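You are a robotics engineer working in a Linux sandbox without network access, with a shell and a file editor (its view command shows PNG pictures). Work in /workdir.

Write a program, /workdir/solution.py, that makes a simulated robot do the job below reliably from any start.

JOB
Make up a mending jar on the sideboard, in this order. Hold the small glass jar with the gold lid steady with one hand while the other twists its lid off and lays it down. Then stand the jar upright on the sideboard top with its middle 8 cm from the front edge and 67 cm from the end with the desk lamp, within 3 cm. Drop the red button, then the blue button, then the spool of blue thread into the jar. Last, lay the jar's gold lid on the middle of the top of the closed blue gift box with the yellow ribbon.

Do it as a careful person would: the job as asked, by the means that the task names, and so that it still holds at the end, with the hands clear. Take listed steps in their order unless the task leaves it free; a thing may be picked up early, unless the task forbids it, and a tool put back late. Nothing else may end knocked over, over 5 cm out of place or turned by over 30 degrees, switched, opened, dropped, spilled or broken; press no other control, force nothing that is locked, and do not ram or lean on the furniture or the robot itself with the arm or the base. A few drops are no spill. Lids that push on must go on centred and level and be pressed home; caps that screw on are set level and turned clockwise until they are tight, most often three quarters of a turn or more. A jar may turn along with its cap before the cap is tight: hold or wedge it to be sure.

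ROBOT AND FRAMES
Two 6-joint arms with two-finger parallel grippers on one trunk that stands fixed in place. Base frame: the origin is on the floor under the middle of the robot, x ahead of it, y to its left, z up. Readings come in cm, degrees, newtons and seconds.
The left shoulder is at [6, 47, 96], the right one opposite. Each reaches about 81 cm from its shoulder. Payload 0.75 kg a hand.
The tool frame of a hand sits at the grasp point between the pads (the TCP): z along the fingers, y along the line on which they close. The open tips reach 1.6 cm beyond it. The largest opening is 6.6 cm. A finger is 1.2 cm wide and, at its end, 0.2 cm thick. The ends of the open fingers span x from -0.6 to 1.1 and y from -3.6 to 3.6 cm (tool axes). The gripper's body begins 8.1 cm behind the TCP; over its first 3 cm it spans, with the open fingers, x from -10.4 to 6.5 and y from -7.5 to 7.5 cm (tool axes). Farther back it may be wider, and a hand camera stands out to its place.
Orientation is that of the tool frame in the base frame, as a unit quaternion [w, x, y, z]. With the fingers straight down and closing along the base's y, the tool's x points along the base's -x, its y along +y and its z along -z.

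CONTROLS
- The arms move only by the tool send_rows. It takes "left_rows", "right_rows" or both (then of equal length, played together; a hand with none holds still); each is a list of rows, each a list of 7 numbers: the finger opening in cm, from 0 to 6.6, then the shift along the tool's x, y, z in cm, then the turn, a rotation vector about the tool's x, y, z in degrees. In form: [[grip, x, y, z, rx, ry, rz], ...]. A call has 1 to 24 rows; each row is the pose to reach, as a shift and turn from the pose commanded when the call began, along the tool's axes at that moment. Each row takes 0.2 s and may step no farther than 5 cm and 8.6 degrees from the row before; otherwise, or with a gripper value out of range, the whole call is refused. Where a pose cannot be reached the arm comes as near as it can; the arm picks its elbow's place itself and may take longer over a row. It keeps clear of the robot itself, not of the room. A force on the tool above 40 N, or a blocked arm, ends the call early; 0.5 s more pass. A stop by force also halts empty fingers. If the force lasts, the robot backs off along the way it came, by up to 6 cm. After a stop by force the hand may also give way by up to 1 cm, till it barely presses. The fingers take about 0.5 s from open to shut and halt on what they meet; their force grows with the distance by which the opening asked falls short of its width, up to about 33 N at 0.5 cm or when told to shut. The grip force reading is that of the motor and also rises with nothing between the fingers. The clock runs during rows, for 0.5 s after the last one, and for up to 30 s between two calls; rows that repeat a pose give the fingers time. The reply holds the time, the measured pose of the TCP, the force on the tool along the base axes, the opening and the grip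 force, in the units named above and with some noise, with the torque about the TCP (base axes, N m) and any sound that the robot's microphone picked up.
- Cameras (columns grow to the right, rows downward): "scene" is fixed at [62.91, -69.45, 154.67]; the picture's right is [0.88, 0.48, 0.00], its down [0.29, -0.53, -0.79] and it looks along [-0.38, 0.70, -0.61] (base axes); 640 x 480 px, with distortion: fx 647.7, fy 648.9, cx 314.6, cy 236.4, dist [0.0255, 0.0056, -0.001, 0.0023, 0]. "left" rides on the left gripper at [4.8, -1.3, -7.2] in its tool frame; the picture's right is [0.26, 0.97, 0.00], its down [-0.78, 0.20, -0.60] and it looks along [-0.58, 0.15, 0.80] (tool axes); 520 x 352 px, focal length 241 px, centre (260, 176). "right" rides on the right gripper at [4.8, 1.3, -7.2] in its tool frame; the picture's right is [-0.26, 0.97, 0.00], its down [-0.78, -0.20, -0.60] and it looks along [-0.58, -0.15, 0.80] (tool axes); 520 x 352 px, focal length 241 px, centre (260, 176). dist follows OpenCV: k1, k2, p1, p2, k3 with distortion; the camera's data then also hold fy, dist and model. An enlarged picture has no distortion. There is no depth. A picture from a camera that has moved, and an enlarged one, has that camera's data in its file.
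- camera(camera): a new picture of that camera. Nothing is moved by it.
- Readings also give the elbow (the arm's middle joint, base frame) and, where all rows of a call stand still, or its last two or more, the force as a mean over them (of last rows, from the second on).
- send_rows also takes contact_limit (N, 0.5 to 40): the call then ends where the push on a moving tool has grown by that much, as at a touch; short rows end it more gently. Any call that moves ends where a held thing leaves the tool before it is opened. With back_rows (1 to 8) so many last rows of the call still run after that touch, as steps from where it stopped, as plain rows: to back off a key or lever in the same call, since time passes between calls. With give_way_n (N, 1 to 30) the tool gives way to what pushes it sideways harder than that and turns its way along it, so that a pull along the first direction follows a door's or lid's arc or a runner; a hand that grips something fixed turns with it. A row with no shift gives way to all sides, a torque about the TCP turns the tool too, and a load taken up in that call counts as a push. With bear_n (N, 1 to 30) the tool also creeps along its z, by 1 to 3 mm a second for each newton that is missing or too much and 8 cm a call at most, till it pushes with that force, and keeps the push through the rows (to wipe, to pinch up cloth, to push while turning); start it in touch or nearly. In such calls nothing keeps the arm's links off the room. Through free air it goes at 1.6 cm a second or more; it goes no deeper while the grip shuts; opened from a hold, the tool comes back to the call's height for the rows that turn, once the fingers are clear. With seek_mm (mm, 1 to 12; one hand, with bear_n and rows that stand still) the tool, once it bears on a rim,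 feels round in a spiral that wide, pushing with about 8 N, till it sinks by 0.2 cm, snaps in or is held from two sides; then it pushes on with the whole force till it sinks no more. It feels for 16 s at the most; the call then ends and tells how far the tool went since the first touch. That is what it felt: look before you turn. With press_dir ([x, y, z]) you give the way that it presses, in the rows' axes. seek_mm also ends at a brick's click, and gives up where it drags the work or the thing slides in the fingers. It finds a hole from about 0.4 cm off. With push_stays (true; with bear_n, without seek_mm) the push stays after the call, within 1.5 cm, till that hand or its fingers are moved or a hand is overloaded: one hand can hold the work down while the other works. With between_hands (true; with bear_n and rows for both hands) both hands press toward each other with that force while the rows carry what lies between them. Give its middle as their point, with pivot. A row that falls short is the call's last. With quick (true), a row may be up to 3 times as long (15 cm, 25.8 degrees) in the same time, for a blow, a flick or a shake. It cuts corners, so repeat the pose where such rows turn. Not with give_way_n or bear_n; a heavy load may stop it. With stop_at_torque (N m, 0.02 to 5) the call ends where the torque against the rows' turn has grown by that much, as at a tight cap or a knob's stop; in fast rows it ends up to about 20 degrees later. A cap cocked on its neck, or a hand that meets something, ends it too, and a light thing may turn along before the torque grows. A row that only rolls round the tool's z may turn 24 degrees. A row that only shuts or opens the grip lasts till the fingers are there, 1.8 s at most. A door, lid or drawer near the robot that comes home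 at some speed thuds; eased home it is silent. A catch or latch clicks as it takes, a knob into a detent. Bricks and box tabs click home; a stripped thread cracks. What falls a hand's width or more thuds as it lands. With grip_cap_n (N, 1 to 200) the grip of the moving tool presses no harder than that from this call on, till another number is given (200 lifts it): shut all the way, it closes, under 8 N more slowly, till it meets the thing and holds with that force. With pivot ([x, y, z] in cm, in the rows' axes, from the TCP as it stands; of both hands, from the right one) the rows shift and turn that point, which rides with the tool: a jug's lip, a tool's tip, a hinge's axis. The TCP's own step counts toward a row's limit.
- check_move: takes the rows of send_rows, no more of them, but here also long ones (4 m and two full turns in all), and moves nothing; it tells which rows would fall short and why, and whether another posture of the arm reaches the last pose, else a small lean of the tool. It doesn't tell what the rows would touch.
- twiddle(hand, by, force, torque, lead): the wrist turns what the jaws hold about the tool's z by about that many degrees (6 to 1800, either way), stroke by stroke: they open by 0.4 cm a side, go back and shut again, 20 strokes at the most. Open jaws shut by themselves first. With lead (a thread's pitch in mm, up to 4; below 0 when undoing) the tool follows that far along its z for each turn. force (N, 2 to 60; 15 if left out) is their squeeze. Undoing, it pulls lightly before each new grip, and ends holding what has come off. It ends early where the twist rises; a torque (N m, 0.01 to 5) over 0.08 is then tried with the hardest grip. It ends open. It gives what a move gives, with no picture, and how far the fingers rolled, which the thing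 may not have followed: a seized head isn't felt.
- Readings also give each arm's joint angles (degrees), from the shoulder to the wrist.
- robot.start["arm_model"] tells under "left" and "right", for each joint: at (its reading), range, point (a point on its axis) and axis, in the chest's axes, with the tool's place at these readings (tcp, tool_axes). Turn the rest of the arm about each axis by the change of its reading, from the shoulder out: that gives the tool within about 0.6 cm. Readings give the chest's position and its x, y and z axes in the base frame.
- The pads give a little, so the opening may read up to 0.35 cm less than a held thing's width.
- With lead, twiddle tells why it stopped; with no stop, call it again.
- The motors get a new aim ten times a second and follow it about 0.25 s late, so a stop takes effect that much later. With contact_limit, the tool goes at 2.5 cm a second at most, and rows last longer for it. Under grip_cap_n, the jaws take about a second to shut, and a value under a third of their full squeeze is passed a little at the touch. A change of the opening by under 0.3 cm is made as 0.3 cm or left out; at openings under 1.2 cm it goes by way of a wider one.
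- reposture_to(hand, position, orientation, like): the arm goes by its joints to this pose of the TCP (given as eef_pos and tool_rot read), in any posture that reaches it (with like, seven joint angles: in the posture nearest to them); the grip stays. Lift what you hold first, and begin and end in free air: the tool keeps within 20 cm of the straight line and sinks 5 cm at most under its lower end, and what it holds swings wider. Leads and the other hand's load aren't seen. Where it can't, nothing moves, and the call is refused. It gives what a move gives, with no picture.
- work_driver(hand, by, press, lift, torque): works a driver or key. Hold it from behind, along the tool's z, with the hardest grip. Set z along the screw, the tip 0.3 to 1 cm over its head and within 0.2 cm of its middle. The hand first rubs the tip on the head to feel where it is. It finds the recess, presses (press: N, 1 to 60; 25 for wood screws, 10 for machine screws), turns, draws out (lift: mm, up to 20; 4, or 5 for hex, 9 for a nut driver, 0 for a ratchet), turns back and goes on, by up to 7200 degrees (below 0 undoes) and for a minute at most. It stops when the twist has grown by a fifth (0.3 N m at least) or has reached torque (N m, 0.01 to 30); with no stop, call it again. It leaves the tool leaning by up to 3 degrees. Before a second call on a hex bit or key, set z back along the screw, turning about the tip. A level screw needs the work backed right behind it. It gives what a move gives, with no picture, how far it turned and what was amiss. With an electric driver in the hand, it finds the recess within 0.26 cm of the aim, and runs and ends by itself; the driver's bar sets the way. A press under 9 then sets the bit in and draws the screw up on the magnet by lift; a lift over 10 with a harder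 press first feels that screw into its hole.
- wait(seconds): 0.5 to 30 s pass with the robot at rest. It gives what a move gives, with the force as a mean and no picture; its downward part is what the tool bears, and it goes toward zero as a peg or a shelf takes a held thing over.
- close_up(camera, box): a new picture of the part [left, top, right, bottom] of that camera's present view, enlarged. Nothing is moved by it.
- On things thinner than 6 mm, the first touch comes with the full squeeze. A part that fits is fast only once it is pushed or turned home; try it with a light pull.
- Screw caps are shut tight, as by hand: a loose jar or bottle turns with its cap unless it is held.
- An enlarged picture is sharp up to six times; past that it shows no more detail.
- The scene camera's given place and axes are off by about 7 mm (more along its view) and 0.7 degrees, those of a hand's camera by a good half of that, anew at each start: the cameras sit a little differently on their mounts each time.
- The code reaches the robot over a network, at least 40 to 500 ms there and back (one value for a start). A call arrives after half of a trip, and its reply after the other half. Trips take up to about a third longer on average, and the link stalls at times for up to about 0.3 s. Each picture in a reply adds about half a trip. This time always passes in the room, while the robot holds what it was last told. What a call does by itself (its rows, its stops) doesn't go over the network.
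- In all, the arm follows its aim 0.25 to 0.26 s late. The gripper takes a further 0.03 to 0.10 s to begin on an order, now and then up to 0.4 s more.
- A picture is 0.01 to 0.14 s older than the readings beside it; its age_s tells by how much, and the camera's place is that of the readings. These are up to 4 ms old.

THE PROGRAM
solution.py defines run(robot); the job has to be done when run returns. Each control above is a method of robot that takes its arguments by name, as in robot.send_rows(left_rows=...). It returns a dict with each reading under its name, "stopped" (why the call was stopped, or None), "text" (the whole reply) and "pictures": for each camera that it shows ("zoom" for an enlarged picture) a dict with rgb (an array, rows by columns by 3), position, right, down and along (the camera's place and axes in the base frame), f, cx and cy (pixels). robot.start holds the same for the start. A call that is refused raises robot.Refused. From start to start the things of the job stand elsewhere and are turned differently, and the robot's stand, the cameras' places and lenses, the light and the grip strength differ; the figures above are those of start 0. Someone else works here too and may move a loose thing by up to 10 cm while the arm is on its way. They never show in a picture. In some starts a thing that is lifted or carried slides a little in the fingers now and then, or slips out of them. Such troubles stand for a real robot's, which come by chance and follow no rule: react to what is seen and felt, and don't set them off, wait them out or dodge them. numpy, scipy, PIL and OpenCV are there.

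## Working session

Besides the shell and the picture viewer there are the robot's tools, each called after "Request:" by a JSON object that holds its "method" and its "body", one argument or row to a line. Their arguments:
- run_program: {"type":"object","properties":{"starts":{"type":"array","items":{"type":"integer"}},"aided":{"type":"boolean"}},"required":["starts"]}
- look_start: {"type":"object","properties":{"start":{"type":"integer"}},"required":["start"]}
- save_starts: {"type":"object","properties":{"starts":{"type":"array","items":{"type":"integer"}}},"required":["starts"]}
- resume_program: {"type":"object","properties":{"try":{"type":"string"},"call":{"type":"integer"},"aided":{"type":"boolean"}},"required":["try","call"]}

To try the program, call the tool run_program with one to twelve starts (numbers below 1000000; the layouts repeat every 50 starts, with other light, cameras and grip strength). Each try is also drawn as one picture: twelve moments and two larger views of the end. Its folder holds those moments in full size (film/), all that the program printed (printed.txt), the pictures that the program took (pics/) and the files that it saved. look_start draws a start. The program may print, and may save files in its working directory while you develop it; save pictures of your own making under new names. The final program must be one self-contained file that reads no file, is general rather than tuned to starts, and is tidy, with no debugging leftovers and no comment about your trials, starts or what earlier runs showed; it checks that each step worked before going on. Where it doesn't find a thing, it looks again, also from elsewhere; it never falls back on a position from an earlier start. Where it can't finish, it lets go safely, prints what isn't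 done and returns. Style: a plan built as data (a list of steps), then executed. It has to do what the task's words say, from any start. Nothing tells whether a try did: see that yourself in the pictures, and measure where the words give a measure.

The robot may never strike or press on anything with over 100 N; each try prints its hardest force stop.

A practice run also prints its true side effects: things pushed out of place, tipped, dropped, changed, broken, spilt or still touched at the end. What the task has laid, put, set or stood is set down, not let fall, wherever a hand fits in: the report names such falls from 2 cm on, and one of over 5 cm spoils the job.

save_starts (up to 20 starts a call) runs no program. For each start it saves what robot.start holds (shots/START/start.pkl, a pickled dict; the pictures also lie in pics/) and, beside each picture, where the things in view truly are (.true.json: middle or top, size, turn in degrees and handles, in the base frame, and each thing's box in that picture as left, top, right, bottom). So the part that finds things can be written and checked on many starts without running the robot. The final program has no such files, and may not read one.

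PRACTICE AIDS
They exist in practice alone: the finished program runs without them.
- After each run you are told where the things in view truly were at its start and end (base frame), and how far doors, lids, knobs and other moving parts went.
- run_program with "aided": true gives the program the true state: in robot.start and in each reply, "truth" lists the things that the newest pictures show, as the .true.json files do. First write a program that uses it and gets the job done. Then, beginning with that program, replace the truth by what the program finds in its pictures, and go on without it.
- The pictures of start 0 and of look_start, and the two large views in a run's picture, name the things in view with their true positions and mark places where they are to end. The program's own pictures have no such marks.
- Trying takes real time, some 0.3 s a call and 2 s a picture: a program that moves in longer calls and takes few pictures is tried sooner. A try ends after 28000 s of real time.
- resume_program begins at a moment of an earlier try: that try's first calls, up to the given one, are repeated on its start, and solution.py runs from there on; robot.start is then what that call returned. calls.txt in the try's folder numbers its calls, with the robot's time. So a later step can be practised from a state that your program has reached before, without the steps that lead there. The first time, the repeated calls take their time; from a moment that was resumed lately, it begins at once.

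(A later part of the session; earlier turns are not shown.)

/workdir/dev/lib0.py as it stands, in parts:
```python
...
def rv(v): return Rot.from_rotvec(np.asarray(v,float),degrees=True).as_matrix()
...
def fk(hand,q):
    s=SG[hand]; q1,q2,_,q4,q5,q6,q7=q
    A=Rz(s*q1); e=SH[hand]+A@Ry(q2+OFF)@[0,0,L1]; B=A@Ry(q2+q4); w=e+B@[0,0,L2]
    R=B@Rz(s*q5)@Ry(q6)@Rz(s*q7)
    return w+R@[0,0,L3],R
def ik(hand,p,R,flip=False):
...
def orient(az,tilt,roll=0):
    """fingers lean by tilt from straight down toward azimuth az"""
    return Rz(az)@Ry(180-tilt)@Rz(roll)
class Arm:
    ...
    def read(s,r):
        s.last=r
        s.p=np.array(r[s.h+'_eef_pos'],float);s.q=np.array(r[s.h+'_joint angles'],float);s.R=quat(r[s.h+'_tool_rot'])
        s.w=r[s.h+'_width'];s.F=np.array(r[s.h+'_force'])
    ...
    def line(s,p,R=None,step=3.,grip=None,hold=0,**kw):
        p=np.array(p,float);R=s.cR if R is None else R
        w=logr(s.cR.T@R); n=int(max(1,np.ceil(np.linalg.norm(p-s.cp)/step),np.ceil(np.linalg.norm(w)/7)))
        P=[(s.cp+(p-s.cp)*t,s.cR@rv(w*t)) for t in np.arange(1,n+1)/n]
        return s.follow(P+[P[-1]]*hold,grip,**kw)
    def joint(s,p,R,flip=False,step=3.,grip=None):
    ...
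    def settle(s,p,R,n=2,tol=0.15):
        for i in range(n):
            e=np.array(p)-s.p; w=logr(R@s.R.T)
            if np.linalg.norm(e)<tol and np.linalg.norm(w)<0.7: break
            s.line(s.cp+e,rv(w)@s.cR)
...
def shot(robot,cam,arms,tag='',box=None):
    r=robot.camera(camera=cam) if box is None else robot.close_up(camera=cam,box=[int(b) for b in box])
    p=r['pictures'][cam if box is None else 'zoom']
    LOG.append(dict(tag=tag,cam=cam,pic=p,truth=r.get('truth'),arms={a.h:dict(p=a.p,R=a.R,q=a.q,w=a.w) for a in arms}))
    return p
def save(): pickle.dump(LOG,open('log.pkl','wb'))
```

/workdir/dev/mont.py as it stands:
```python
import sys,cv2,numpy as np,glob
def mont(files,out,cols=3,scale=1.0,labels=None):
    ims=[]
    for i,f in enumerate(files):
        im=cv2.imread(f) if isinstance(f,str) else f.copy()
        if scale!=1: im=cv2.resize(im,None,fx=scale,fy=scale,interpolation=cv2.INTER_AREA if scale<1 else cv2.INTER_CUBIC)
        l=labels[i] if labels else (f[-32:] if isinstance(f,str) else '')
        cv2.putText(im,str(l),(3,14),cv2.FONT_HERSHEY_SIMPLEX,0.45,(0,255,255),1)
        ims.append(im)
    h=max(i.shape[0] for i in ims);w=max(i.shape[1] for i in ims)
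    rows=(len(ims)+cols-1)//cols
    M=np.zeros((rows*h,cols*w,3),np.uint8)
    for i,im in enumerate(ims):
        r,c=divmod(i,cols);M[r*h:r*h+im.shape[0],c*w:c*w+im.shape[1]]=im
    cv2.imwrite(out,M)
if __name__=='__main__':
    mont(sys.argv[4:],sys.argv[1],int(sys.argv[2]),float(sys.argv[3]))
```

View /workdir/dev/m1.png

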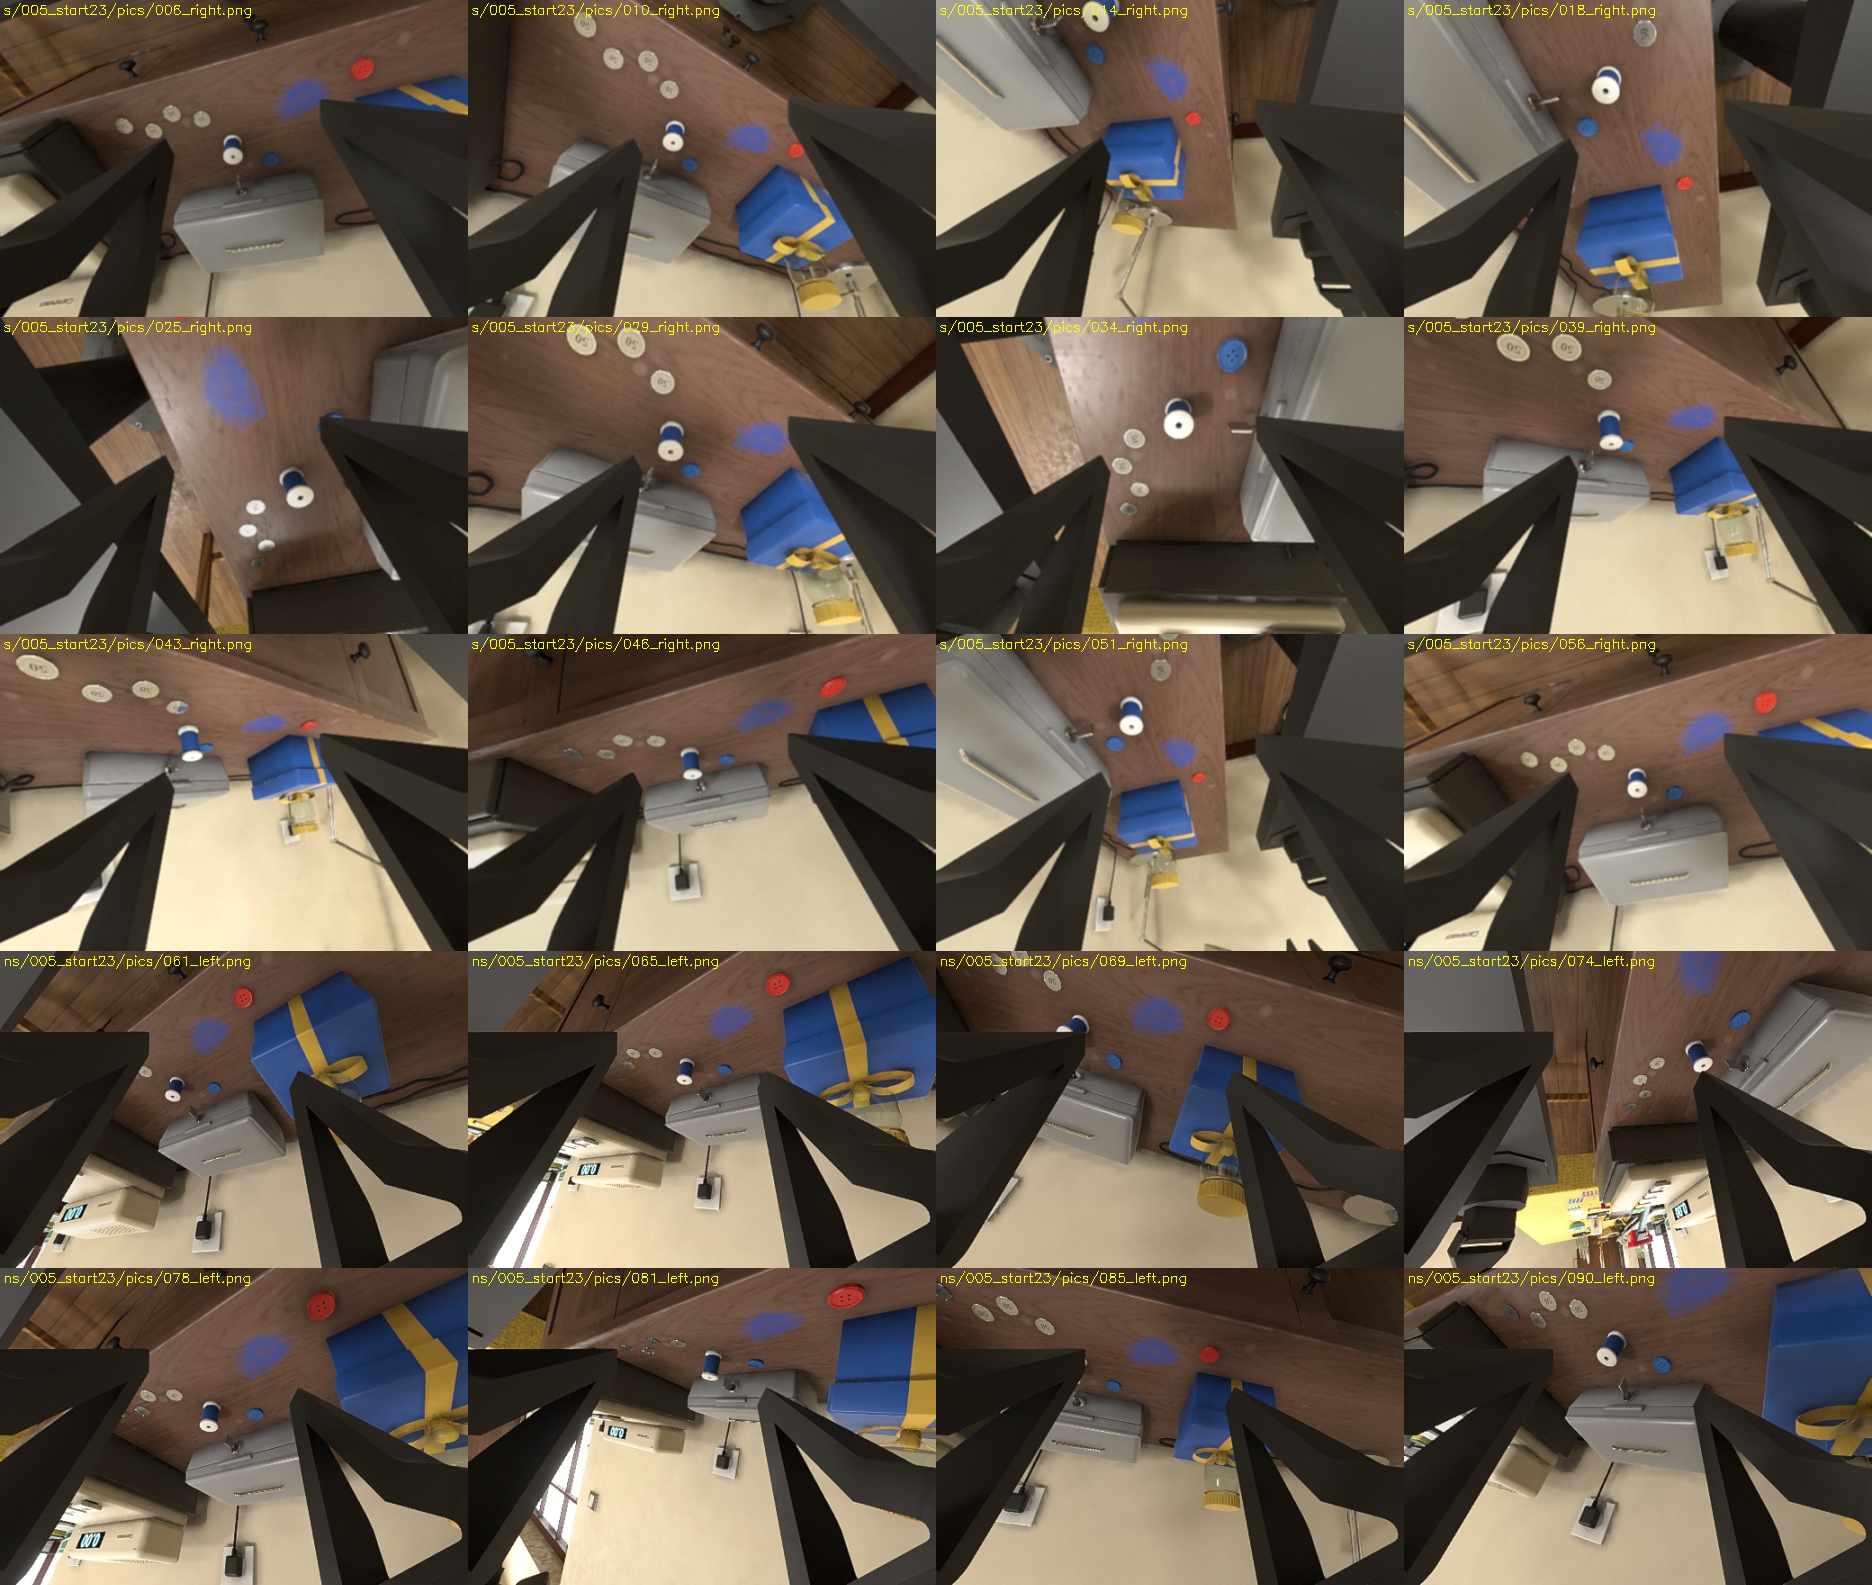

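```bash
cd /workdir; cat > dev/cols.py <<'E'
import json,pickle,numpy as np,cv2
np.set_printoptions(precision=2,suppress=True,linewidth=200)
S={}
for s in range(30):
    try: d=pickle.load(open(f'shots/{s}/start.pkl','rb'))
    except: continue
    for c in ['left','right','scene']:
        p=d['pictures'][c]; im=p['rgb']; H,W=im.shape[:2]
        hsv=cv2.cvtColor(im.astype(np.float32)/255,cv2.COLOR_RGB2HSV)
        T=json.load(open(f'shots/{s}/pics/000_{c}.true.json'))['things']
        J=[t for t in T if t['name']=='small honey jar']
        for t in T:
            if 'box' not in t: continue
            l,u,r,b=t['box']
            if l<2 or u<2 or r>W-2 or b>H-2: continue
            x,y=(l+r)//2,(u+b)//2; k=max(1,(r-l)//5)
            v=np.median(hsv[y-k:y+k+1,x-k:x+k+1].reshape(-1,3),0)
            n=t['name']
            if n=='coat button':
                n='blue' if 150<v[0]<270 else 'red'
                w=hsv[max(0,u-6):b+6,max(0,l-6):r+6]; w=np.r_[w[0],w[-1],w[:,0],w[:,-1]]; w=np.median(w,0); S.setdefault('wood',[]).append(w)
            if n=='gift box lid':
                w=hsv[u:b,l:r].reshape(-1,3); w=w[(w[:,0]>180)&(w[:,0]<270)&(w[:,1]>.3)]
                if len(w)<50: continue
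                v=np.median(w,0)
            if n in('red','blue','small honey jar lid','gift box lid','coin') and v[2]>.2: S.setdefault(n,[]).append(v)
        if J and c=='scene':
            P=np.array(J[0]['centre'])+[-7.5,-11.5,-15.5]-p['position']; q=np.array([p['right'],p['down'],p['along']])@P
            x,y=(q[:2]/q[2]*p['f']+[p['cx'],p['cy']]).astype(int)
            w=hsv[y-15:y+15,x-15:x+15].reshape(-1,3); w=w[(w[:,0]>200)&(w[:,0]<270)]
            if len(w)>30: w=w[np.argsort(-w[:,1])[:20]]; S.setdefault('stain',[]).append(np.median(w,0))
for n,v in S.items():
    v=np.array(v); v[:,0]=(v[:,0]+60)%360-60
    print(n,len(v)); print(np.percentile(v,[0,5,50,95,100],axis=0).T)
E
python3 dev/cols.py
```

```text
wood 125
[[17.14 18.54 22.29 25.27 42.  ]
 [ 0.2   0.31  0.39  0.44  0.46]
 [ 0.23  0.28  0.36  0.47  0.61]]
red 60
[[3.5  3.93 5.69 6.72 8.06]
 [0.59 0.68 0.73 0.77 0.78]
 [0.42 0.47 0.64 0.8  0.82]]
blue 65
[[213.63 214.48 215.53 217.33 220.38]
 [  0.43   0.51   0.6    0.65   0.67]
 [  0.34   0.44   0.56   0.74   0.87]]
small honey jar lid 57
[[39.17 40.81 42.71 45.71 47.89]
 [ 0.58  0.59  0.63  0.65  0.66]
 [ 0.55  0.58  0.73  0.83  0.86]]
gift box lid 66
[[218.25 218.4  219.63 220.7  221.47]
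 [  0.52   0.55   0.62   0.67   0.7 ]
 [  0.36   0.39   0.5    0.62   0.63]]
coin 98
[[33.   35.62 40.91 47.59 80.  ]
 [ 0.08  0.1   0.22  0.31  0.39]
 [ 0.21  0.3   0.44  0.66  0.77]]
stain 29
[[218.93 219.23 233.11 235.22 236.36]
 [  0.42   0.45   0.5    0.62   0.78]
 [  0.22   0.31   0.49   0.68   0.74]]
```

```bash
cd /workdir; cat > dev/pnp.py <<'E'
import sys,pickle,numpy as np,cv2
exec(open('/workdir/dev/lib0.py').read())
from scipy.optimize import least_squares
from scipy.ndimage import map_coordinates
def ring(c,r,n=48):
    a=np.arange(n)*2*np.pi/n; return np.c_[c[0]+r*np.cos(a),c[1]+r*np.sin(a),np.full(n,c[2])]
def cyl(c,r,z0,z1): return np.r_[ring([c[0],c[1],z0],r),ring([c[0],c[1],z1],r)]
def world(truth):
    J=np.array([t['centre'] for t in truth if t['name']=='small honey jar'][0]); W=[]
    for t in truth:
        if t['name']=='coat button': W.append(('btn',cyl(t['centre'],1.4,80.05,80.42)))
        if t['name']=='thread spool': W.append(('spool',ring([*t['centre'][:2],84.25],1.4)))
    for d in [(-9,-29),(-11,-33),(-9,-37),(-11,-41)]: W.append(('coin',cyl(J[:2]+d,1.2,80,80.18)))
    W.append(('lid',cyl(J,2.58,97.4,98.95)))
    return J,W
def blobs(im):
    hsv=cv2.cvtColor(cv2.GaussianBlur(im,(0,0),.7).astype(np.float32)/255,cv2.COLOR_RGB2HSV);h,s,v=cv2.split(hsv)
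    M={'btn':(((h<13)|(h>350))&(s>.55)&(v>.25))|((h>200)&(h<222)&(s>.35)&(v>.2)),'spool':(s<.25)&(v>.7),'coin':(h>28)&(h<70)&(s<.36)&(v>.35),'lid':(h>35)&(h<52)&(s>.5)&(v>.3)}
    B={}
    for k,m in M.items():
        n,l,st,ce=cv2.connectedComponentsWithStats(m.astype(np.uint8)); B[k]=[(ce[i],st[i,4]) for i in range(1,n) if 25<st[i,4]<4000]
    return B
def solve(pic,W,J):
    R0=np.array([pic['right'],pic['down'],pic['along']]).T; im=pic['rgb']; H,Wd=im.shape[:2]
    def pr(P,x):
        q=(P-pic['position']-x[3:6])@(rv(x[:3])@R0); return q[:,:2]/np.maximum(q[:,2:],1)*pic['f']+[pic['cx'],pic['cy']]
    B=blobs(im); g=cv2.GaussianBlur(im.astype(np.float32),(0,0),.6); dark=cv2.dilate(cv2.morphologyEx((im.max(2)<55).astype(np.uint8),cv2.MORPH_OPEN,np.ones((5,5))),np.ones((7,7)))
    x=np.zeros(6)
    for gate in (30,18,8):
        pairs=[]
        for k,P in W:
            u=pr(P,x); c=u.mean(0); A=cv2.contourArea(cv2.convexHull(u.astype(np.float32)))
            if k=='coin' and gate>10: continue
            cand=[(np.linalg.norm(b-c),b) for b,a in B[k] if .55*A<a<1.6*A and np.linalg.norm(b-c)<gate]
            if cand: pairs.append((P,min(cand,key=lambda z:z[0])[1]))
        if len(pairs)<2: return None
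        x=least_squares(lambda x:np.r_[np.concatenate([pr(P,x).mean(0)-b for P,b in pairs]),x[3:]*2,x[:3]*.15],x,loss='soft_l1').x
    for k in (4,3,2,2):
        PP=[];N=[];U=[]
        items=[]
        for name,P in W:
            u=pr(P,x); idx=cv2.convexHull(u.astype(np.float32),returnPoints=False)[:,0]; uu=u[idx]
            t=np.roll(uu,-1,0)-np.roll(uu,1,0); items.append((P[idx],uu,t))
        y=np.arange(J[1]-40,J[1]+52,.7); P=np.c_[np.full(len(y),J[0]-16),y,np.full(len(y),80.)]
        for P,uu,t in items:
            n=np.c_[t[:,1],-t[:,0]]/np.maximum(np.linalg.norm(t,axis=1,keepdims=True),1e-9)
            ok=(uu[:,0]>6)&(uu[:,1]>6)&(uu[:,0]<Wd-7)&(uu[:,1]<H-7)
            if ok.sum()<10: continue
            ok[ok]&=dark[uu[ok,1].astype(int),uu[ok,0].astype(int)]==0
            if ok.mean()<.7: continue
            s=np.arange(-k,k+.01,.25); S=uu[ok,None]+n[ok,None]*s[None,:,None]
            V=np.stack([map_coordinates(g[...,c],[S[...,1]-.5,S[...,0]-.5],order=3 if 0 else 1) for c in range(3)],-1)
            G=np.linalg.norm(V[:,4:]-V[:,:-4],axis=2); w=G**6; off=(w*s[2:-2]).sum(1)/w.sum(1); good=G.max(1)>10
            PP.append(P[ok][good]);N.append(n[ok][good]);U.append((uu[ok]+n[ok]*off[:,None])[good])
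        if len(PP)<4: return None
        nobj=len(PP);PP,N,U=map(np.concatenate,(PP,N,U))
        r=least_squares(lambda x:np.r_[((pr(PP,x)-U)*N).sum(1),x[3:]*.3],x,loss='soft_l1',f_scale=.3); x=r.x
    cov=np.linalg.inv(r.jac.T@r.jac)*.3**2*10
    return x,nobj,np.median(np.abs(r.fun)),np.sqrt(np.diag(cov)),(PP,N,U)
if __name__=='__main__':
  for run in sys.argv[1:]:
    LOG=pickle.load(open(run+'/log.pkl','rb')); T={}
    for e in LOG:
        for t in e['truth']: T[(t['name'],tuple(t.get('centre',[0])))]=t
    J,W=world(T.values()); out=[]
    for e in LOG:
        r=solve(e['pic'],W,J)
        if r is None: print('-');continue
        x,n,res,sd,obs=r; a=e['arms'][e['cam']]; E=rv(x[:3])
        dt=e['pic']['position']+x[3:]+E@(a['p']-e['pic']['position'])-a['p']
        print(e['cam'],n,'%.2f'%res,'rotW',x[:3],'rotT',a['R'].T@x[:3],'dTCP W',dt,'T',a['R'].T@dt,'sd %.2f %.2f'%(sd[:3].max(),sd[3:].max()),a['q'].round())
        out.append((e,obs))
    pickle.dump(out,open(run+'/obs.pkl','wb'))
E
python3 dev/pnp.py runs/005_start23 runs/005_start4
```

```text
right 6 0.32 rotW [1.24 2.84 0.49] rotT [-1.25  2.84 -0.49] dTCP W [ 0.55 -0.49 -0.46] T [-0.55 -0.49  0.47] sd 1.29 0.70 [60. 16.  0. 73. -0. 91. 60.]
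right 8 0.33 rotW [1.11 0.61 0.33] rotT [-1.22 -0.36 -0.33] dTCP W [-0.03 -0.2  -0.73] T [ 0.16 -0.11  0.74] sd 0.20 0.10 [54.  7.  0. 85. -0. 88.  9.]
right 4 0.28 rotW [0.92 0.79 0.42] rotT [-0.83 -0.98  0.02] dTCP W [ 0.4   0.17 -0.58] T [-0.01 -0.25  0.68] sd 0.34 0.21 [ 58.  -2.   0.  99.  -5.  64. -31.]
right 4 0.37 rotW [1.05 0.64 0.19] rotT [-0.63 -1.06 -0.19] dTCP W [ 0.2   0.16 -0.69] T [-0.16 -0.2   0.69] sd 0.39 0.18 [ 46.  18.   0.  77.  -0.  85. -44.]
-
right 6 0.41 rotW [1.85 1.32 0.21] rotT [-2.25 -0.39  0.18] dTCP W [ 0.3  -0.42 -0.56] T [ 0.18 -0.5   0.55] sd 0.27 0.10 [ 53.   4.   0. 101.  -2.  65.   8.]
right 6 0.33 rotW [1.27 0.31 0.36] rotT [-0.03  1.3  -0.37] dTCP W [-0.67 -0.09 -0.55] T [ 0.08 -0.66  0.55] sd 0.38 0.16 [ 47.  35.   0.  56.  -0.  90. 123.]
right 6 0.27 rotW [ 0.76  0.46 -0.29] rotT [-0.6  -0.22  0.68] dTCP W [ 0.3  -0.04 -0.54] T [ 0.11 -0.24  0.56] sd 0.30 0.13 [ 56. -15.   0. 131. -10.  35.  18.]
right 8 0.29 rotW [ 0.09  0.48 -0.5 ] rotT [0.07 0.28 0.64] dTCP W [ 0.38 -0.07 -0.61] T [ 0.28 -0.32  0.58] sd 0.20 0.09 [ 73. -26.   0. 152. -59.  23.  77.]
right 7 0.33 rotW [-0.09  0.97  0.11] rotT [ 0.01  0.97 -0.14] dTCP W [ 0.04 -0.64 -0.88] T [ 0.47 -0.64  0.75] sd 0.29 0.23 [ 88.  13.   0. 100. -37.  70. 102.]
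right 5 0.34 rotW [0.92 0.18 0.01] rotT [-0.17 -0.92  0.05] dTCP W [ 0.31  0.38 -0.24] T [-0.28 -0.31  0.35] sd 0.31 0.18 [ 31.  -3.   0. 104.  18.  70. -64.]
right 7 0.34 rotW [1.1  1.21 0.48] rotT [-1.1   1.22 -0.47] dTCP W [-0.15 -0.42 -0.65] T [ 0.15 -0.42  0.65] sd 0.40 0.22 [60. 16.  0. 72. -0. 92. 60.]
-
left 6 0.31 rotW [ 0.02 -1.75 -2.47] rotT [-0.08 -1.22  2.77] dTCP W [-0.21 -0.67  1.08] T [-0.76 -0.62 -0.84] sd 0.50 0.42 [ 72.   1.   0. 101. -14.  57.  32.]
left 5 0.32 rotW [-0.84 -0.82 -2.86] rotT [ 1.35 -0.29  2.76] dTCP W [0.4  0.16 0.46] T [-0.48  0.08 -0.4 ] sd 0.34 0.16 [63. 14.  0. 80. -5. 72. 64.]
left 6 0.26 rotW [-1.07 -2.16 -2.82] rotT [-1.45 -1.78  2.92] dTCP W [-0.26 -0.93  0.61] T [-1.06 -0.12 -0.4 ] sd 0.55 0.31 [ 71.  16.   0.  83. -10.  63. -16.]
left 6 0.28 rotW [-0.04 -1.42 -2.41] rotT [-0.32 -1.03  2.58] dTCP W [ 0.2  -0.77  0.88] T [-0.89 -0.41 -0.67] sd 0.38 0.23 [67. 17.  0. 84. -6. 65. 24.]
left 7 0.30 rotW [ 1.42 -1.06 -3.12] rotT [1.27 0.26 3.34] dTCP W [-0.77 -0.04  0.36] T [ 0.06 -0.58 -0.63] sd 0.26 0.18 [ 83.   4.   0. 125. -76.  29. 100.]
left 6 0.38 rotW [ 0.71 -0.56 -2.61] rotT [ 0.47 -0.57  2.66] dTCP W [-0.53 -0.52  0.53] T [ 0.26 -0.52 -0.7 ] sd 0.30 0.16 [ 82.  22.   0.  75. -25.  81.  86.]
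left 6 0.29 rotW [-0.79 -3.04 -2.3 ] rotT [ 0.17 -2.42  3.04] dTCP W [ 0.08 -0.01  0.55] T [-0.27 -0.08 -0.48] sd 0.45 0.24 [59. 19.  0. 80.  1. 57. 29.]
-
right 7 0.27 rotW [-3.18  3.51  3.37] rotT [ 3.15  3.51 -3.4 ] dTCP W [ 0.65 -1.45 -0.4 ] T [-0.64 -1.45  0.4 ] sd 0.46 0.24 [60. 16.  0. 73. -0. 91. 60.]
right 6 0.27 rotW [-4.06  3.48  3.07] rotT [ 0.41  5.35 -3.04] dTCP W [ 0.63 -0.96 -0.53] T [ 0.23 -1.13  0.53] sd 0.77 0.46 [54.  7.  0. 86.  0. 88.  9.]
-
right 5 0.38 rotW [-3.24  2.3   3.18] rotT [-2.29  3.25 -3.17] dTCP W [ 0.24 -1.12 -0.3 ] T [ 1.12 -0.24  0.3 ] sd 0.55 0.27 [ 46.  18.   0.  78.   0.  85. -44.]
right 7 0.27 rotW [-2.44  2.16  3.52] rotT [ 2.35 -2.24 -3.53] dTCP W [ 0.28 -1.2  -0.51] T [-1.22  0.25  0.46] sd 0.33 0.13 [ 57.  40.   0.  49.  -1.  86. 147.]
right 5 0.23 rotW [-4.65  3.38  2.65] rotT [ 0.41  5.69 -2.75] dTCP W [ 0.67 -0.99 -0.7 ] T [ 0.34 -1.18  0.65] sd 0.67 0.32 [ 53.   4.   0. 101.  -1.  65.   8.]
-
right 8 0.67 rotW [8.2  1.3  2.59] rotT [-7.06 -4.95  1.13] dTCP W [-0.36 -5.63 -1.34] T [ 4.37 -3.68 -0.95] sd 0.48 0.22 [ 57. -15.   0. 131. -10.  35.  18.]
-
right 7 0.30 rotW [-5.51  0.6   0.42] rotT [ 4.27  0.57 -3.51] dTCP W [ 1.54 -1.86 -0.31] T [-1.09 -1.85  1.15] sd 0.40 0.15 [ 88.  13.   0. 100. -37.  70. 102.]
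right 6 0.35 rotW [-1.27  1.06  3.9 ] rotT [-2.35  1.27 -3.29] dTCP W [-0.21 -0.86 -0.48] T [0.97 0.21 0.15] sd 0.31 0.18 [ 30.  -3.   0. 104.  19.  70. -65.]
right 7 0.30 rotW [-3.19  3.49  3.34] rotT [ 3.18  3.47 -3.38] dTCP W [ 0.63 -1.44 -0.37] T [-0.63 -1.44  0.39] sd 0.53 0.28 [60. 16.  0. 72. -0. 92. 60.]
-
left 4 0.59 rotW [0.65 3.04 1.24] rotT [ 1.01  2.6  -1.84] dTCP W [0.34 0.65 1.72] T [-0.53  0.7  -1.65] sd 0.76 0.37 [ 72.   1.   0. 101. -14.  57.  32.]
left 5 0.41 rotW [-0.22  2.6   0.42] rotT [ 0.09  2.48 -0.92] dTCP W [0.46 0.73 1.04] T [-0.65  0.53 -1.06] sd 0.34 0.16 [63. 14.  0. 81. -5. 71. 64.]
left 6 0.31 rotW [0.42 2.69 0.64] rotT [ 2.47  0.64 -1.14] dTCP W [0.47 0.2  1.16] T [-0.07  0.75 -1.02] sd 0.62 0.39 [ 71.  16.   0.  83. -10.  64. -16.]
left 4 0.41 rotW [0.5  2.84 0.73] rotT [ 1.41  2.37 -1.13] dTCP W [0.44 0.42 1.56] T [-0.41  0.62 -1.5 ] sd 0.67 0.29 [67. 17.  0. 84. -6. 65. 24.]
left 8 0.51 rotW [0.03 3.17 1.9 ] rotT [-0.01  2.25 -2.93] dTCP W [1.01 1.13 1.45] T [-1.05  1.52 -1.01] sd 0.37 0.20 [ 82.   4.   0. 125. -75.  28.  98.]
left 7 0.42 rotW [1.11 2.28 1.28] rotT [-1.54  2.28 -0.69] dTCP W [0.   0.36 1.38] T [-0.59  0.36 -1.25] sd 0.36 0.17 [ 82.  22.   0.  75. -25.  80.  86.]
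left 6 0.41 rotW [-0.29  2.84  0.77] rotT [ 1.19  2.02 -1.8 ] dTCP W [0.6  0.66 0.91] T [-0.54  0.67 -0.94] sd 0.59 0.26 [60. 19.  0. 80.  0. 56. 29.]
-
```

```bash
cd /workdir; cat > dev/fitmodel.py <<'E'
import sys,pickle
exec(open('/workdir/dev/lib0.py').read())
from scipy.optimize import least_squares
def dual(hand,a,pic,x):
    q=a['q']; dq=np.insert(x[:6],2,0)
    p0,R0=fk(hand,q); p1,R1=fk(hand,q+dq)
    D=R1@R0.T
    Rc=np.array([pic['right'],pic['down'],pic['along']]).T
    pos=p1+(a['p']-p0)+D@(pic['position']-a['p'])+R1@x[6:9]+x[12:15]
    return pos,D@Rc@rv(x[9:12])
for run in sys.argv[1:]:
  O=pickle.load(open(run+'/obs.pkl','rb'))
  for hand in('right','left'):
    o=[z for z in O if z[0]['cam']==hand]
    if 'start4' in run and hand=='right': o=o[:5]+o[6:]
    for name,sig in(('joints+mount',np.r_[[4]*6,[.4]*3,[.4]*3,[1e-3]*3]),('+base',np.r_[[4]*6,[.4]*3,[.4]*3,[1]*3])):
        def f(x,split=False):
            r=[]
            for e,(P,N,U) in o:
                pic=e['pic'];pos,R=dual(hand,e['arms'][hand],pic,x); q=(P-pos)@R
                r.append(((q[:,:2]/q[:,2:]*pic['f']+[pic['cx'],pic['cy']]-U)*N).sum(1))
            return r if split else np.r_[np.concatenate(r),x/sig*2]
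        r=least_squares(f,np.zeros(15),loss='soft_l1',f_scale=.5); x=r.x
        print(run,hand,name,'dq',x[:6],'mount',x[6:9],x[9:12],'base',x[12:]); print('    ',np.array([np.median(np.abs(z)) for z in f(x,True)]))
        print('     dTCP',np.array([fk(hand,e['arms'][hand]['q']+np.insert(x[:6],2,0))[0]-fk(hand,e['arms'][hand]['q'])[0] for e,_ in o]).mean(0)+x[12:])
E
python3 dev/fitmodel.py runs/005_start23 runs/005_start4
```

```text
runs/005_start23 right joints+mount dq [-0.29 -0.26  0.22  1.31 -0.25 -0.52] mount [ 0.04 -0.44  0.69] [-0.03  0.13 -0.05] base [-0. -0. -0.]
     [0.41 0.38 0.34 0.42 0.52 0.38 0.41 0.38 0.47 0.36 0.43]
     dTCP [-0.16  0.06  0.05]
runs/005_start23 right +base dq [-0.42 -0.06  0.    1.3  -0.32 -0.79] mount [-0.   -0.39  0.69] [-0.03  0.01  0.01] base [-0.2  -0.1  -0.02]
     [0.35 0.34 0.31 0.33 0.56 0.26 0.39 0.3  0.32 0.3  0.36]
     dTCP [-0.22  0.    0.01]
runs/005_start23 left joints+mount dq [ 0.41  0.01  0.33  0.06 -1.94 -2.82] mount [-0.25  0.59 -0.36] [-0.56  0.19  0.03] base [-0.  0.  0.]
     [0.48 0.4  0.37 0.33 0.56 0.43 0.45]
     dTCP [-0.29 -0.59 -0.07]
runs/005_start23 left +base dq [-0.44  0.29  0.16  0.03 -2.19 -3.4 ] mount [-0.43  0.46 -0.13] [-0.24  0.36  0.09] base [-1.   -0.02  0.46]
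     [0.35 0.4  0.3  0.37 0.31 0.35 0.37]
     dTCP [-0.58 -0.48  0.29]
runs/005_start4 right joints+mount dq [-1.56  0.18 -0.49  0.51  3.5  -3.97] mount [ 0.07 -0.08  0.68] [ 0.16 -0.04 -1.17] base [0. 0. 0.]
     [0.27 0.35 0.71 0.59 0.57 0.54 0.55 0.31]
     dTCP [ 0.28 -1.37  0.11]
runs/005_start4 right +base dq [-1.19 -0.21  0.25  0.64  3.61 -4.66] mount [ 0.11 -0.08  0.36] [ 0.3  -0.53 -0.2 ] base [ 0.68  0.27 -0.11]
     [0.26 0.31 0.38 0.38 0.45 0.37 0.44 0.28]
     dTCP [ 0.5  -1.19 -0.1 ]
runs/005_start4 left joints+mount dq [-0.69 -0.29  0.03  1.57  0.85 -0.35] mount [-0.47  0.25 -0.92] [ 0.37 -0.01 -0.  ] base [ 0. -0.  0.]
     [0.48 0.5  0.28 0.53 0.61 0.39 0.36]
     dTCP [0.07 0.4  0.06]
runs/005_start4 left +base dq [-0.04  0.6  -0.26  1.67  0.85  0.5 ] mount [-0.23  0.45 -0.91] [ 0.01 -0.31 -0.13] base [0.62 0.17 0.6 ]
     [0.49 0.49 0.31 0.7  0.63 0.37 0.46]
     dTCP [0.23 0.18 0.1 ]
```

```bash
cd /workdir
cat > dev/e2.py <<'E'
def run(robot):
    L,R=Arm(robot,'left'),Arm(robot,'right'); A=[L,R]
    J=np.array([t['centre'] for t in robot.start['truth'] if t['name']=='small honey jar'][0])
    sc=robot.start['pictures']['scene']
    L.joint([22,40,110],orient(-10,10))
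    def view(a,tag):
        c=a.p+a.R@[-1,0,-8]; q=np.array([sc['right'],sc['down'],sc['along']])@(c-sc['position']); u=q[:2]/q[2]*sc['f']+[sc['cx'],sc['cy']]; k=sc['f']/q[2]*15
        shot(robot,'scene',A,tag,box=np.clip([u[0]-k*4/3,u[1]-k,u[0]+k*4/3,u[1]+k],0,[640,480,640,480]))
    p=np.array([33,-12,104.])
    d=p+[0,0,8]-sc['position'];d/=np.linalg.norm(d)
    z=np.array([0,0,-1.]);z-=d*(d@z);z/=np.linalg.norm(z)
    print(d,z)
    for tag,x in (('x',d),('-x',-d),('y',np.cross(d,z)),('-y',-np.cross(d,z))):
        M=np.c_[x,np.cross(z,x),z]
        q=ik('right',p,M); print(tag,q)
        if q is None or abs(q[6])>170 or q[5]>124: continue
        R.joint(p,M);R.settle(p,M,1);view(R,tag)
        if tag in('x','-x'):
            R.line(R.cp,grip=3.0,hold=2);view(R,tag+'3');R.line(R.cp,grip=6.6,hold=2)
    R.joint([25,-30,108],orient(20,40))
    for g in (6.6,5.6,4,2.8,1.5,0):
        R.line(R.cp,grip=g,hold=3);shot(robot,'right',A,'g%s'%g); print(g,R.w,R.last['right_gripper_force'])
    R.line(R.cp,grip=6.6,hold=2)
    save()
E
cat dev/lib0.py dev/e2.py > solution.py; python3 - <<'E'
import pickle
for s in (21,22,24,26,5,10):
    p=pickle.load(open(f'/workdir/shots/{s}/start.pkl','rb'))['pictures']['scene'];print(s,p['position'],p['along'],p['f'])
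E
```

```text
21 [ -5.61 -56.8  162.93] [ 0.4998  0.5725 -0.6499] 647.7
22 [ -9.53  27.25 165.24] [ 0.534  -0.3921 -0.7491] 607.3
24 [-16.13  27.93 150.14] [ 0.6449 -0.4622 -0.6087] 639.5
26 [ -6.61  59.34 152.94] [ 0.5919 -0.5888 -0.5504] 647.7
5 [-47.97 -59.07 163.17] [ 0.6596  0.539  -0.5238] 647.7
10 [ 18.94 -62.01 169.2 ] [ 0.0292  0.7176 -0.6959] 647.7
```

Request:
{"method": "run_program", "body": {
  "starts": [24],
  "aided": true
}}

```text
start 24: the program ran to its end; ended at 47 s after 35 calls; force stops 0; side effects: none; picture: runs/006_start24/film.png
truly, at the start (base frame, cm): small honey jar middle [50.0, 13.0, 95.5], turned -90.0 degrees; sideboard top top [54.8, -4.0, 80.0], turned -90.0 degrees; coat button middle [50.8, -5.3, 80.2], turned -118.0 degrees; jar small top [50.0, 13.0, 92.7], turned -90.0 degrees; coat button middle [38.0, 5.5, 80.2], turned -124.0 degrees; thread spool middle [35.7, -5.4, 82.1], turned -100.0 degrees; small honey jar lid middle [50.0, 13.0, 98.2], turned -90.0 degrees; gift box lid middle [50.0, 13.0, 89.7], turned -90.0 degrees; fifty pence till key middle [46.0, -46.4, 93.4], slid to -0.0 (shut 0.0, open 0.4); one pound fifty till key middle [46.0, -52.0, 93.4], slid to -0.0 (shut 0.0, open 0.4); twenty pence till key middle [46.0, -40.8, 93.4], slid to -0.0 (shut 0.0, open 0.4); clear till key middle [46.0, -57.6, 93.4], slid to -0.0 (shut 0.0, open 0.4); cash till key middle [46.0, -63.2, 93.4], slid to -0.0 (shut 0.0, open 0.4); shop till middle [53.0, -52.0, 90.2], turned -90.0 degrees; till drawer middle [47.6, -52.0, 83.2], slid to 0.0 (shut 0.0, open 15.0); gift box middle [50.0, 13.0, 84.8], turned -90.0 degrees
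truly, at the end (base frame, cm): small honey jar middle [50.0, 13.0, 95.5], turned -90.0 degrees; sideboard top top [54.8, -4.0, 80.0], turned -90.0 degrees; coat button middle [50.8, -5.3, 80.2], turned -118.0 degrees; jar small top [50.0, 13.0, 92.7], turned -90.0 degrees; coat button middle [38.0, 5.5, 80.2], turned -124.0 degrees; thread spool middle [35.7, -5.4, 82.1], turned -100.0 degrees; small honey jar lid middle [50.0, 13.0, 98.2], turned -90.0 degrees; gift box lid middle [50.0, 13.0, 89.7], turned -90.0 degrees; twenty pence till key middle [46.0, -40.8, 93.4], slid to -0.0 (shut 0.0, open 0.4); fifty pence till key middle [46.0, -46.4, 93.4], slid to -0.0 (shut 0.0, open 0.4); coin middle [39.0, -28.0, 80.1], turned -90.0 degrees; coin middle [41.0, -24.0, 80.1], turned -90.0 degrees; coin middle [39.0, -20.0, 80.1], turned -90.0 degrees; one pound fifty till key middle [46.0, -52.0, 93.4], slid to -0.0 (shut 0.0, open 0.4); coin middle [41.0, -16.0, 80.1], turned -90.0 degrees; clear till key middle [46.0, -57.6, 93.4], slid to -0.0 (shut 0.0, open 0.4)
truly, parts that move: fifty pence till key slides from 0 (shut) to 4 (open) mm: -0 at the start, -0 to -0 on the way, -0 at the end; one pound fifty till key slides from 0 (shut) to 4 (open) mm: -0 at the start, -0 to -0 on the way, -0 at the end; twenty pence till key slides from 0 (shut) to 4 (open) mm: -0 at the start, -0 to -0 on the way, -0 at the end; clear till key slides from 0 (shut) to 4 (open) mm: -0 at the start, -0 to -0 on the way, -0 at the end; cash till key slides from 0 (shut) to 4 (open) mm: -0 at the start, -0 to -0 on the way, -0 at the end; till drawer slides from 0 (shut) to 150 (open) mm: 0 at the start, 0 to 0 on the way, 0 at the end; cash box key turns from 0 (shut) to 90 (open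) degrees: 0 at the start, 0 to 0 on the way, 0 at the end; cash box lid turns from 0 (shut) to 105 (open) degrees: -0 at the start, -0 to -0 on the way, -0 at the end
[ 0.66 -0.54 -0.52] [-0.4   0.33 -0.86]
x [  39.16   18.43    0.     74.34   30.41   93.64 -101.5 ]
-x [39.16 18.43  0.   74.34 30.41 93.64 78.5 ]
y [ 39.16  18.43   0.    74.34  30.41  93.64 168.5 ]
-y [ 39.16  18.43   0.    74.34  30.41  93.64 -11.5 ]
6.6 6.6 0.0
5.6 5.59 0.0
4 4.0 0.0
2.8 2.81 0.1
1.5 1.5 0.1
0 0.0 25.8
```

```bash
cd /workdir; cat > dev/v2.py <<'E'
exec(open('/workdir/dev/lib0.py').read())
import sys; sys.path.insert(0,'dev'); from mont import mont
LOG=pickle.load(open('runs/006_start24/log.pkl','rb')); ims=[];lab=[]
for e in LOG:
    if e['cam']!='scene' or e['tag'] in('-x3',):continue
    pic=e['pic'];a=e['arms']['right']; im=(255*(pic['rgb'][...,::-1]/255.)**.6).astype(np.uint8).copy()
    Rc=np.array([pic['right'],pic['down'],pic['along']])
    def pr(P):
        q=Rc@(a['p']+a['R']@P-pic['position']);return tuple(int(v) for v in q[:2]/q[2]*pic['f']+[pic['cx'],pic['cy']])
    ax=1 if 'x' in e['tag'] else 0
    for u in range(-12,13,2):
        for z in range(-20,3,2):
            P=np.zeros(3);P[ax]=u;P[2]=z; cv2.circle(im,pr(P),2 if u and z else 3,(0,0,255) if u and z else (0,255,0),-1)
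    P=np.zeros(3);P[ax]=10;cv2.putText(im,'+'+'xy'[ax],pr(P),0,.6,(255,255,0),2)
    ims.append(im);lab.append(e['tag'])
mont(ims,'dev/m1.png',3,1,lab)
E
python3 dev/v2.py
```

```text
(no output)
```

View /workdir/dev/m1.png

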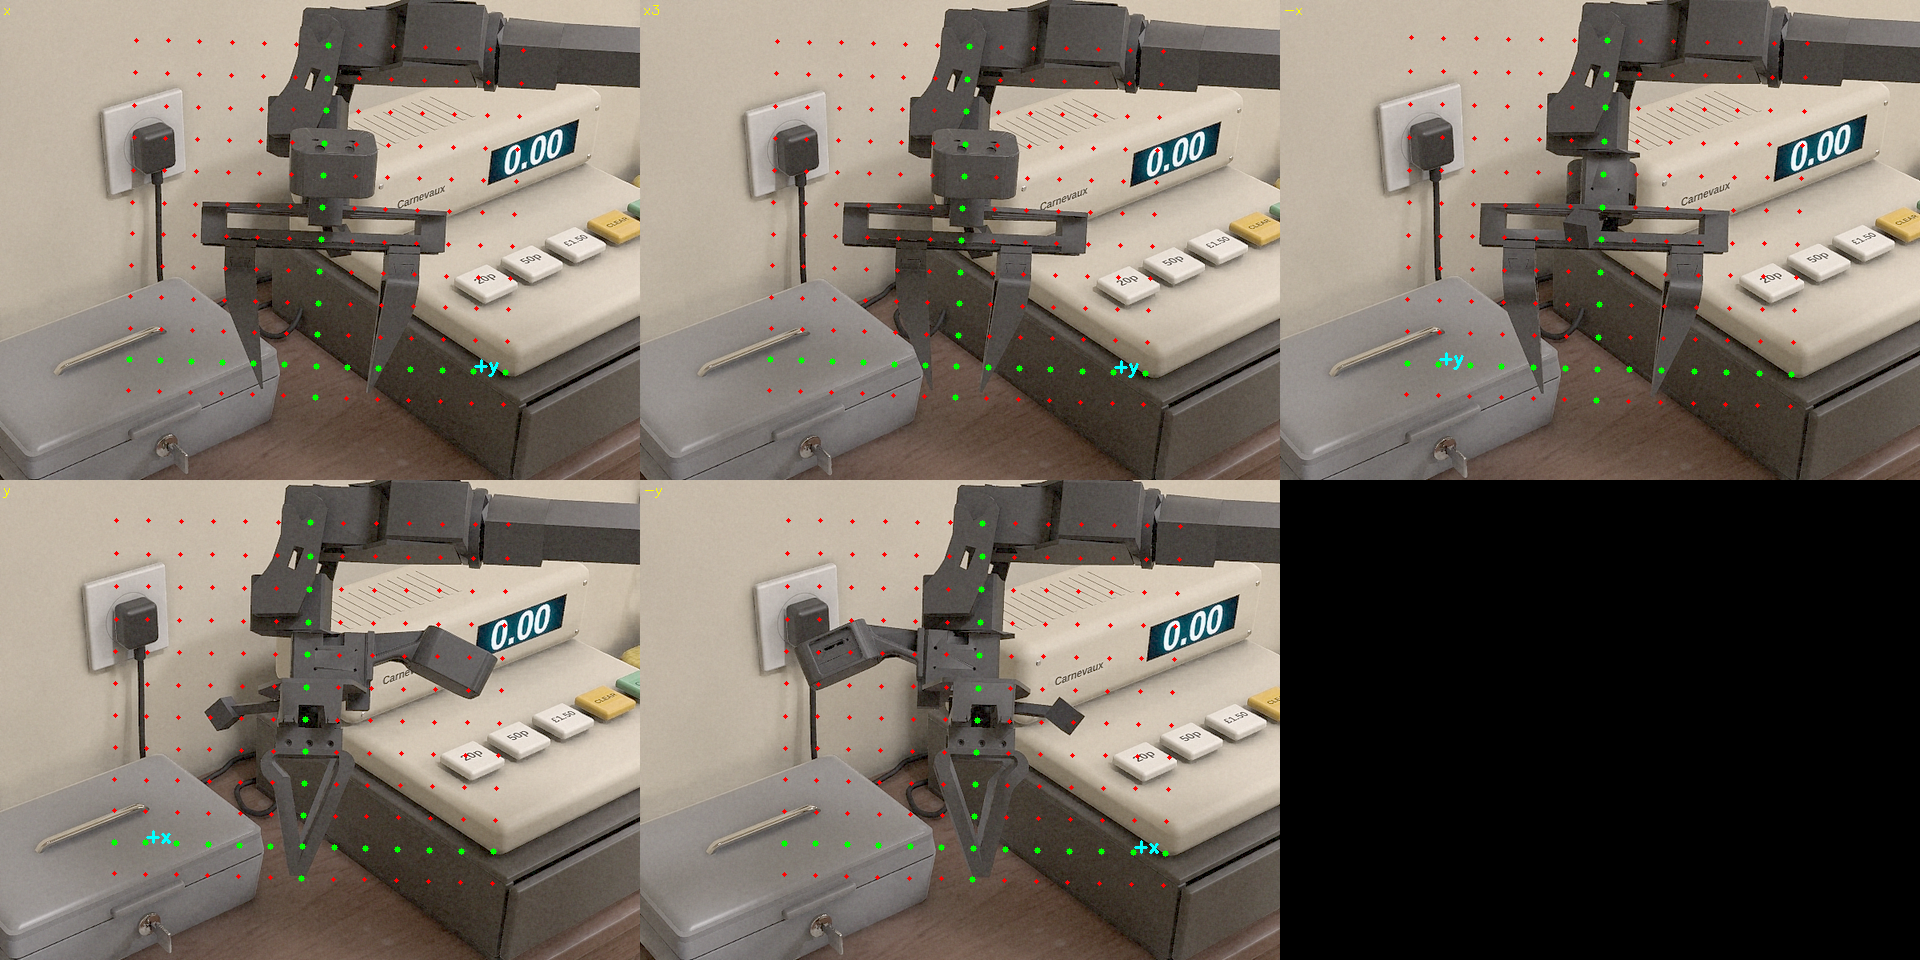

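```bash
cd /workdir
cat > dev/wire.py <<'E'
import sys; sys.path.insert(0,'dev'); from mont import mont
exec(open('/workdir/dev/pnp.py').read().split("if __name__")[0])
LOG=pickle.load(open('runs/005_start23/log.pkl','rb')); T={}
for e in LOG:
    for t in e['truth']: T[(t['name'],tuple(t.get('centre',[0])))]=t
J,W=world(T.values()); ims=[]
def boxl(lo,hi):
    C=np.array([[(lo,hi)[(i>>k)&1][k] for k in range(3)] for i in range(8)],float)+[J[0],J[1],0]
    return [(C[i],C[i|1<<k]) for i in range(8) for k in range(3) if not i>>k&1]
S=boxl((-6.95,-6.95,87.1),(6.95,6.95,90))+boxl((-6.55,-6.55,80),(6.55,6.55,87.1))+boxl((-.8,-4.7,90),(.8,4.7,92.3))+boxl((-16,-87,80),(26,53,80))
S+=boxl((4.2,-38,80),(21.2,-14,88.5))+boxl((1.3,-26.1,83.5),(4.2,-25.9,85.5))+boxl((-13.5,-82,80),(19.5,-48,88))+boxl((-65,-72,79),(-25,46,83.3))
for i in (0,2,3,10,12,14):
    e=LOG[i];pic=e['pic']; r=solve(pic,W,J); 
    if r is None: continue
    x=r[0];R0=np.array([pic['right'],pic['down'],pic['along']]).T; k=1.8
    im=cv2.resize(pic['rgb'][...,::-1],None,fx=k,fy=k,interpolation=cv2.INTER_CUBIC)
    for a,b in S:
        P=a+(b-a)*np.linspace(0,1,60)[:,None]; q=(P-pic['position']-x[3:6])@(rv(x[:3])@R0); q=q[q[:,2]>2]
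        u=(q[:,:2]/q[:,2:]*pic['f']+[pic['cx'],pic['cy']])*k-.5
        if len(u)>1: cv2.polylines(im,[(u*16).astype(np.int32)],False,(0,255,0),1,cv2.LINE_AA,4)
    ims.append(im)
mont(ims[:4],'dev/m1.png',2,1)
E
python3 dev/wire.py
```

```text
(no output)
```

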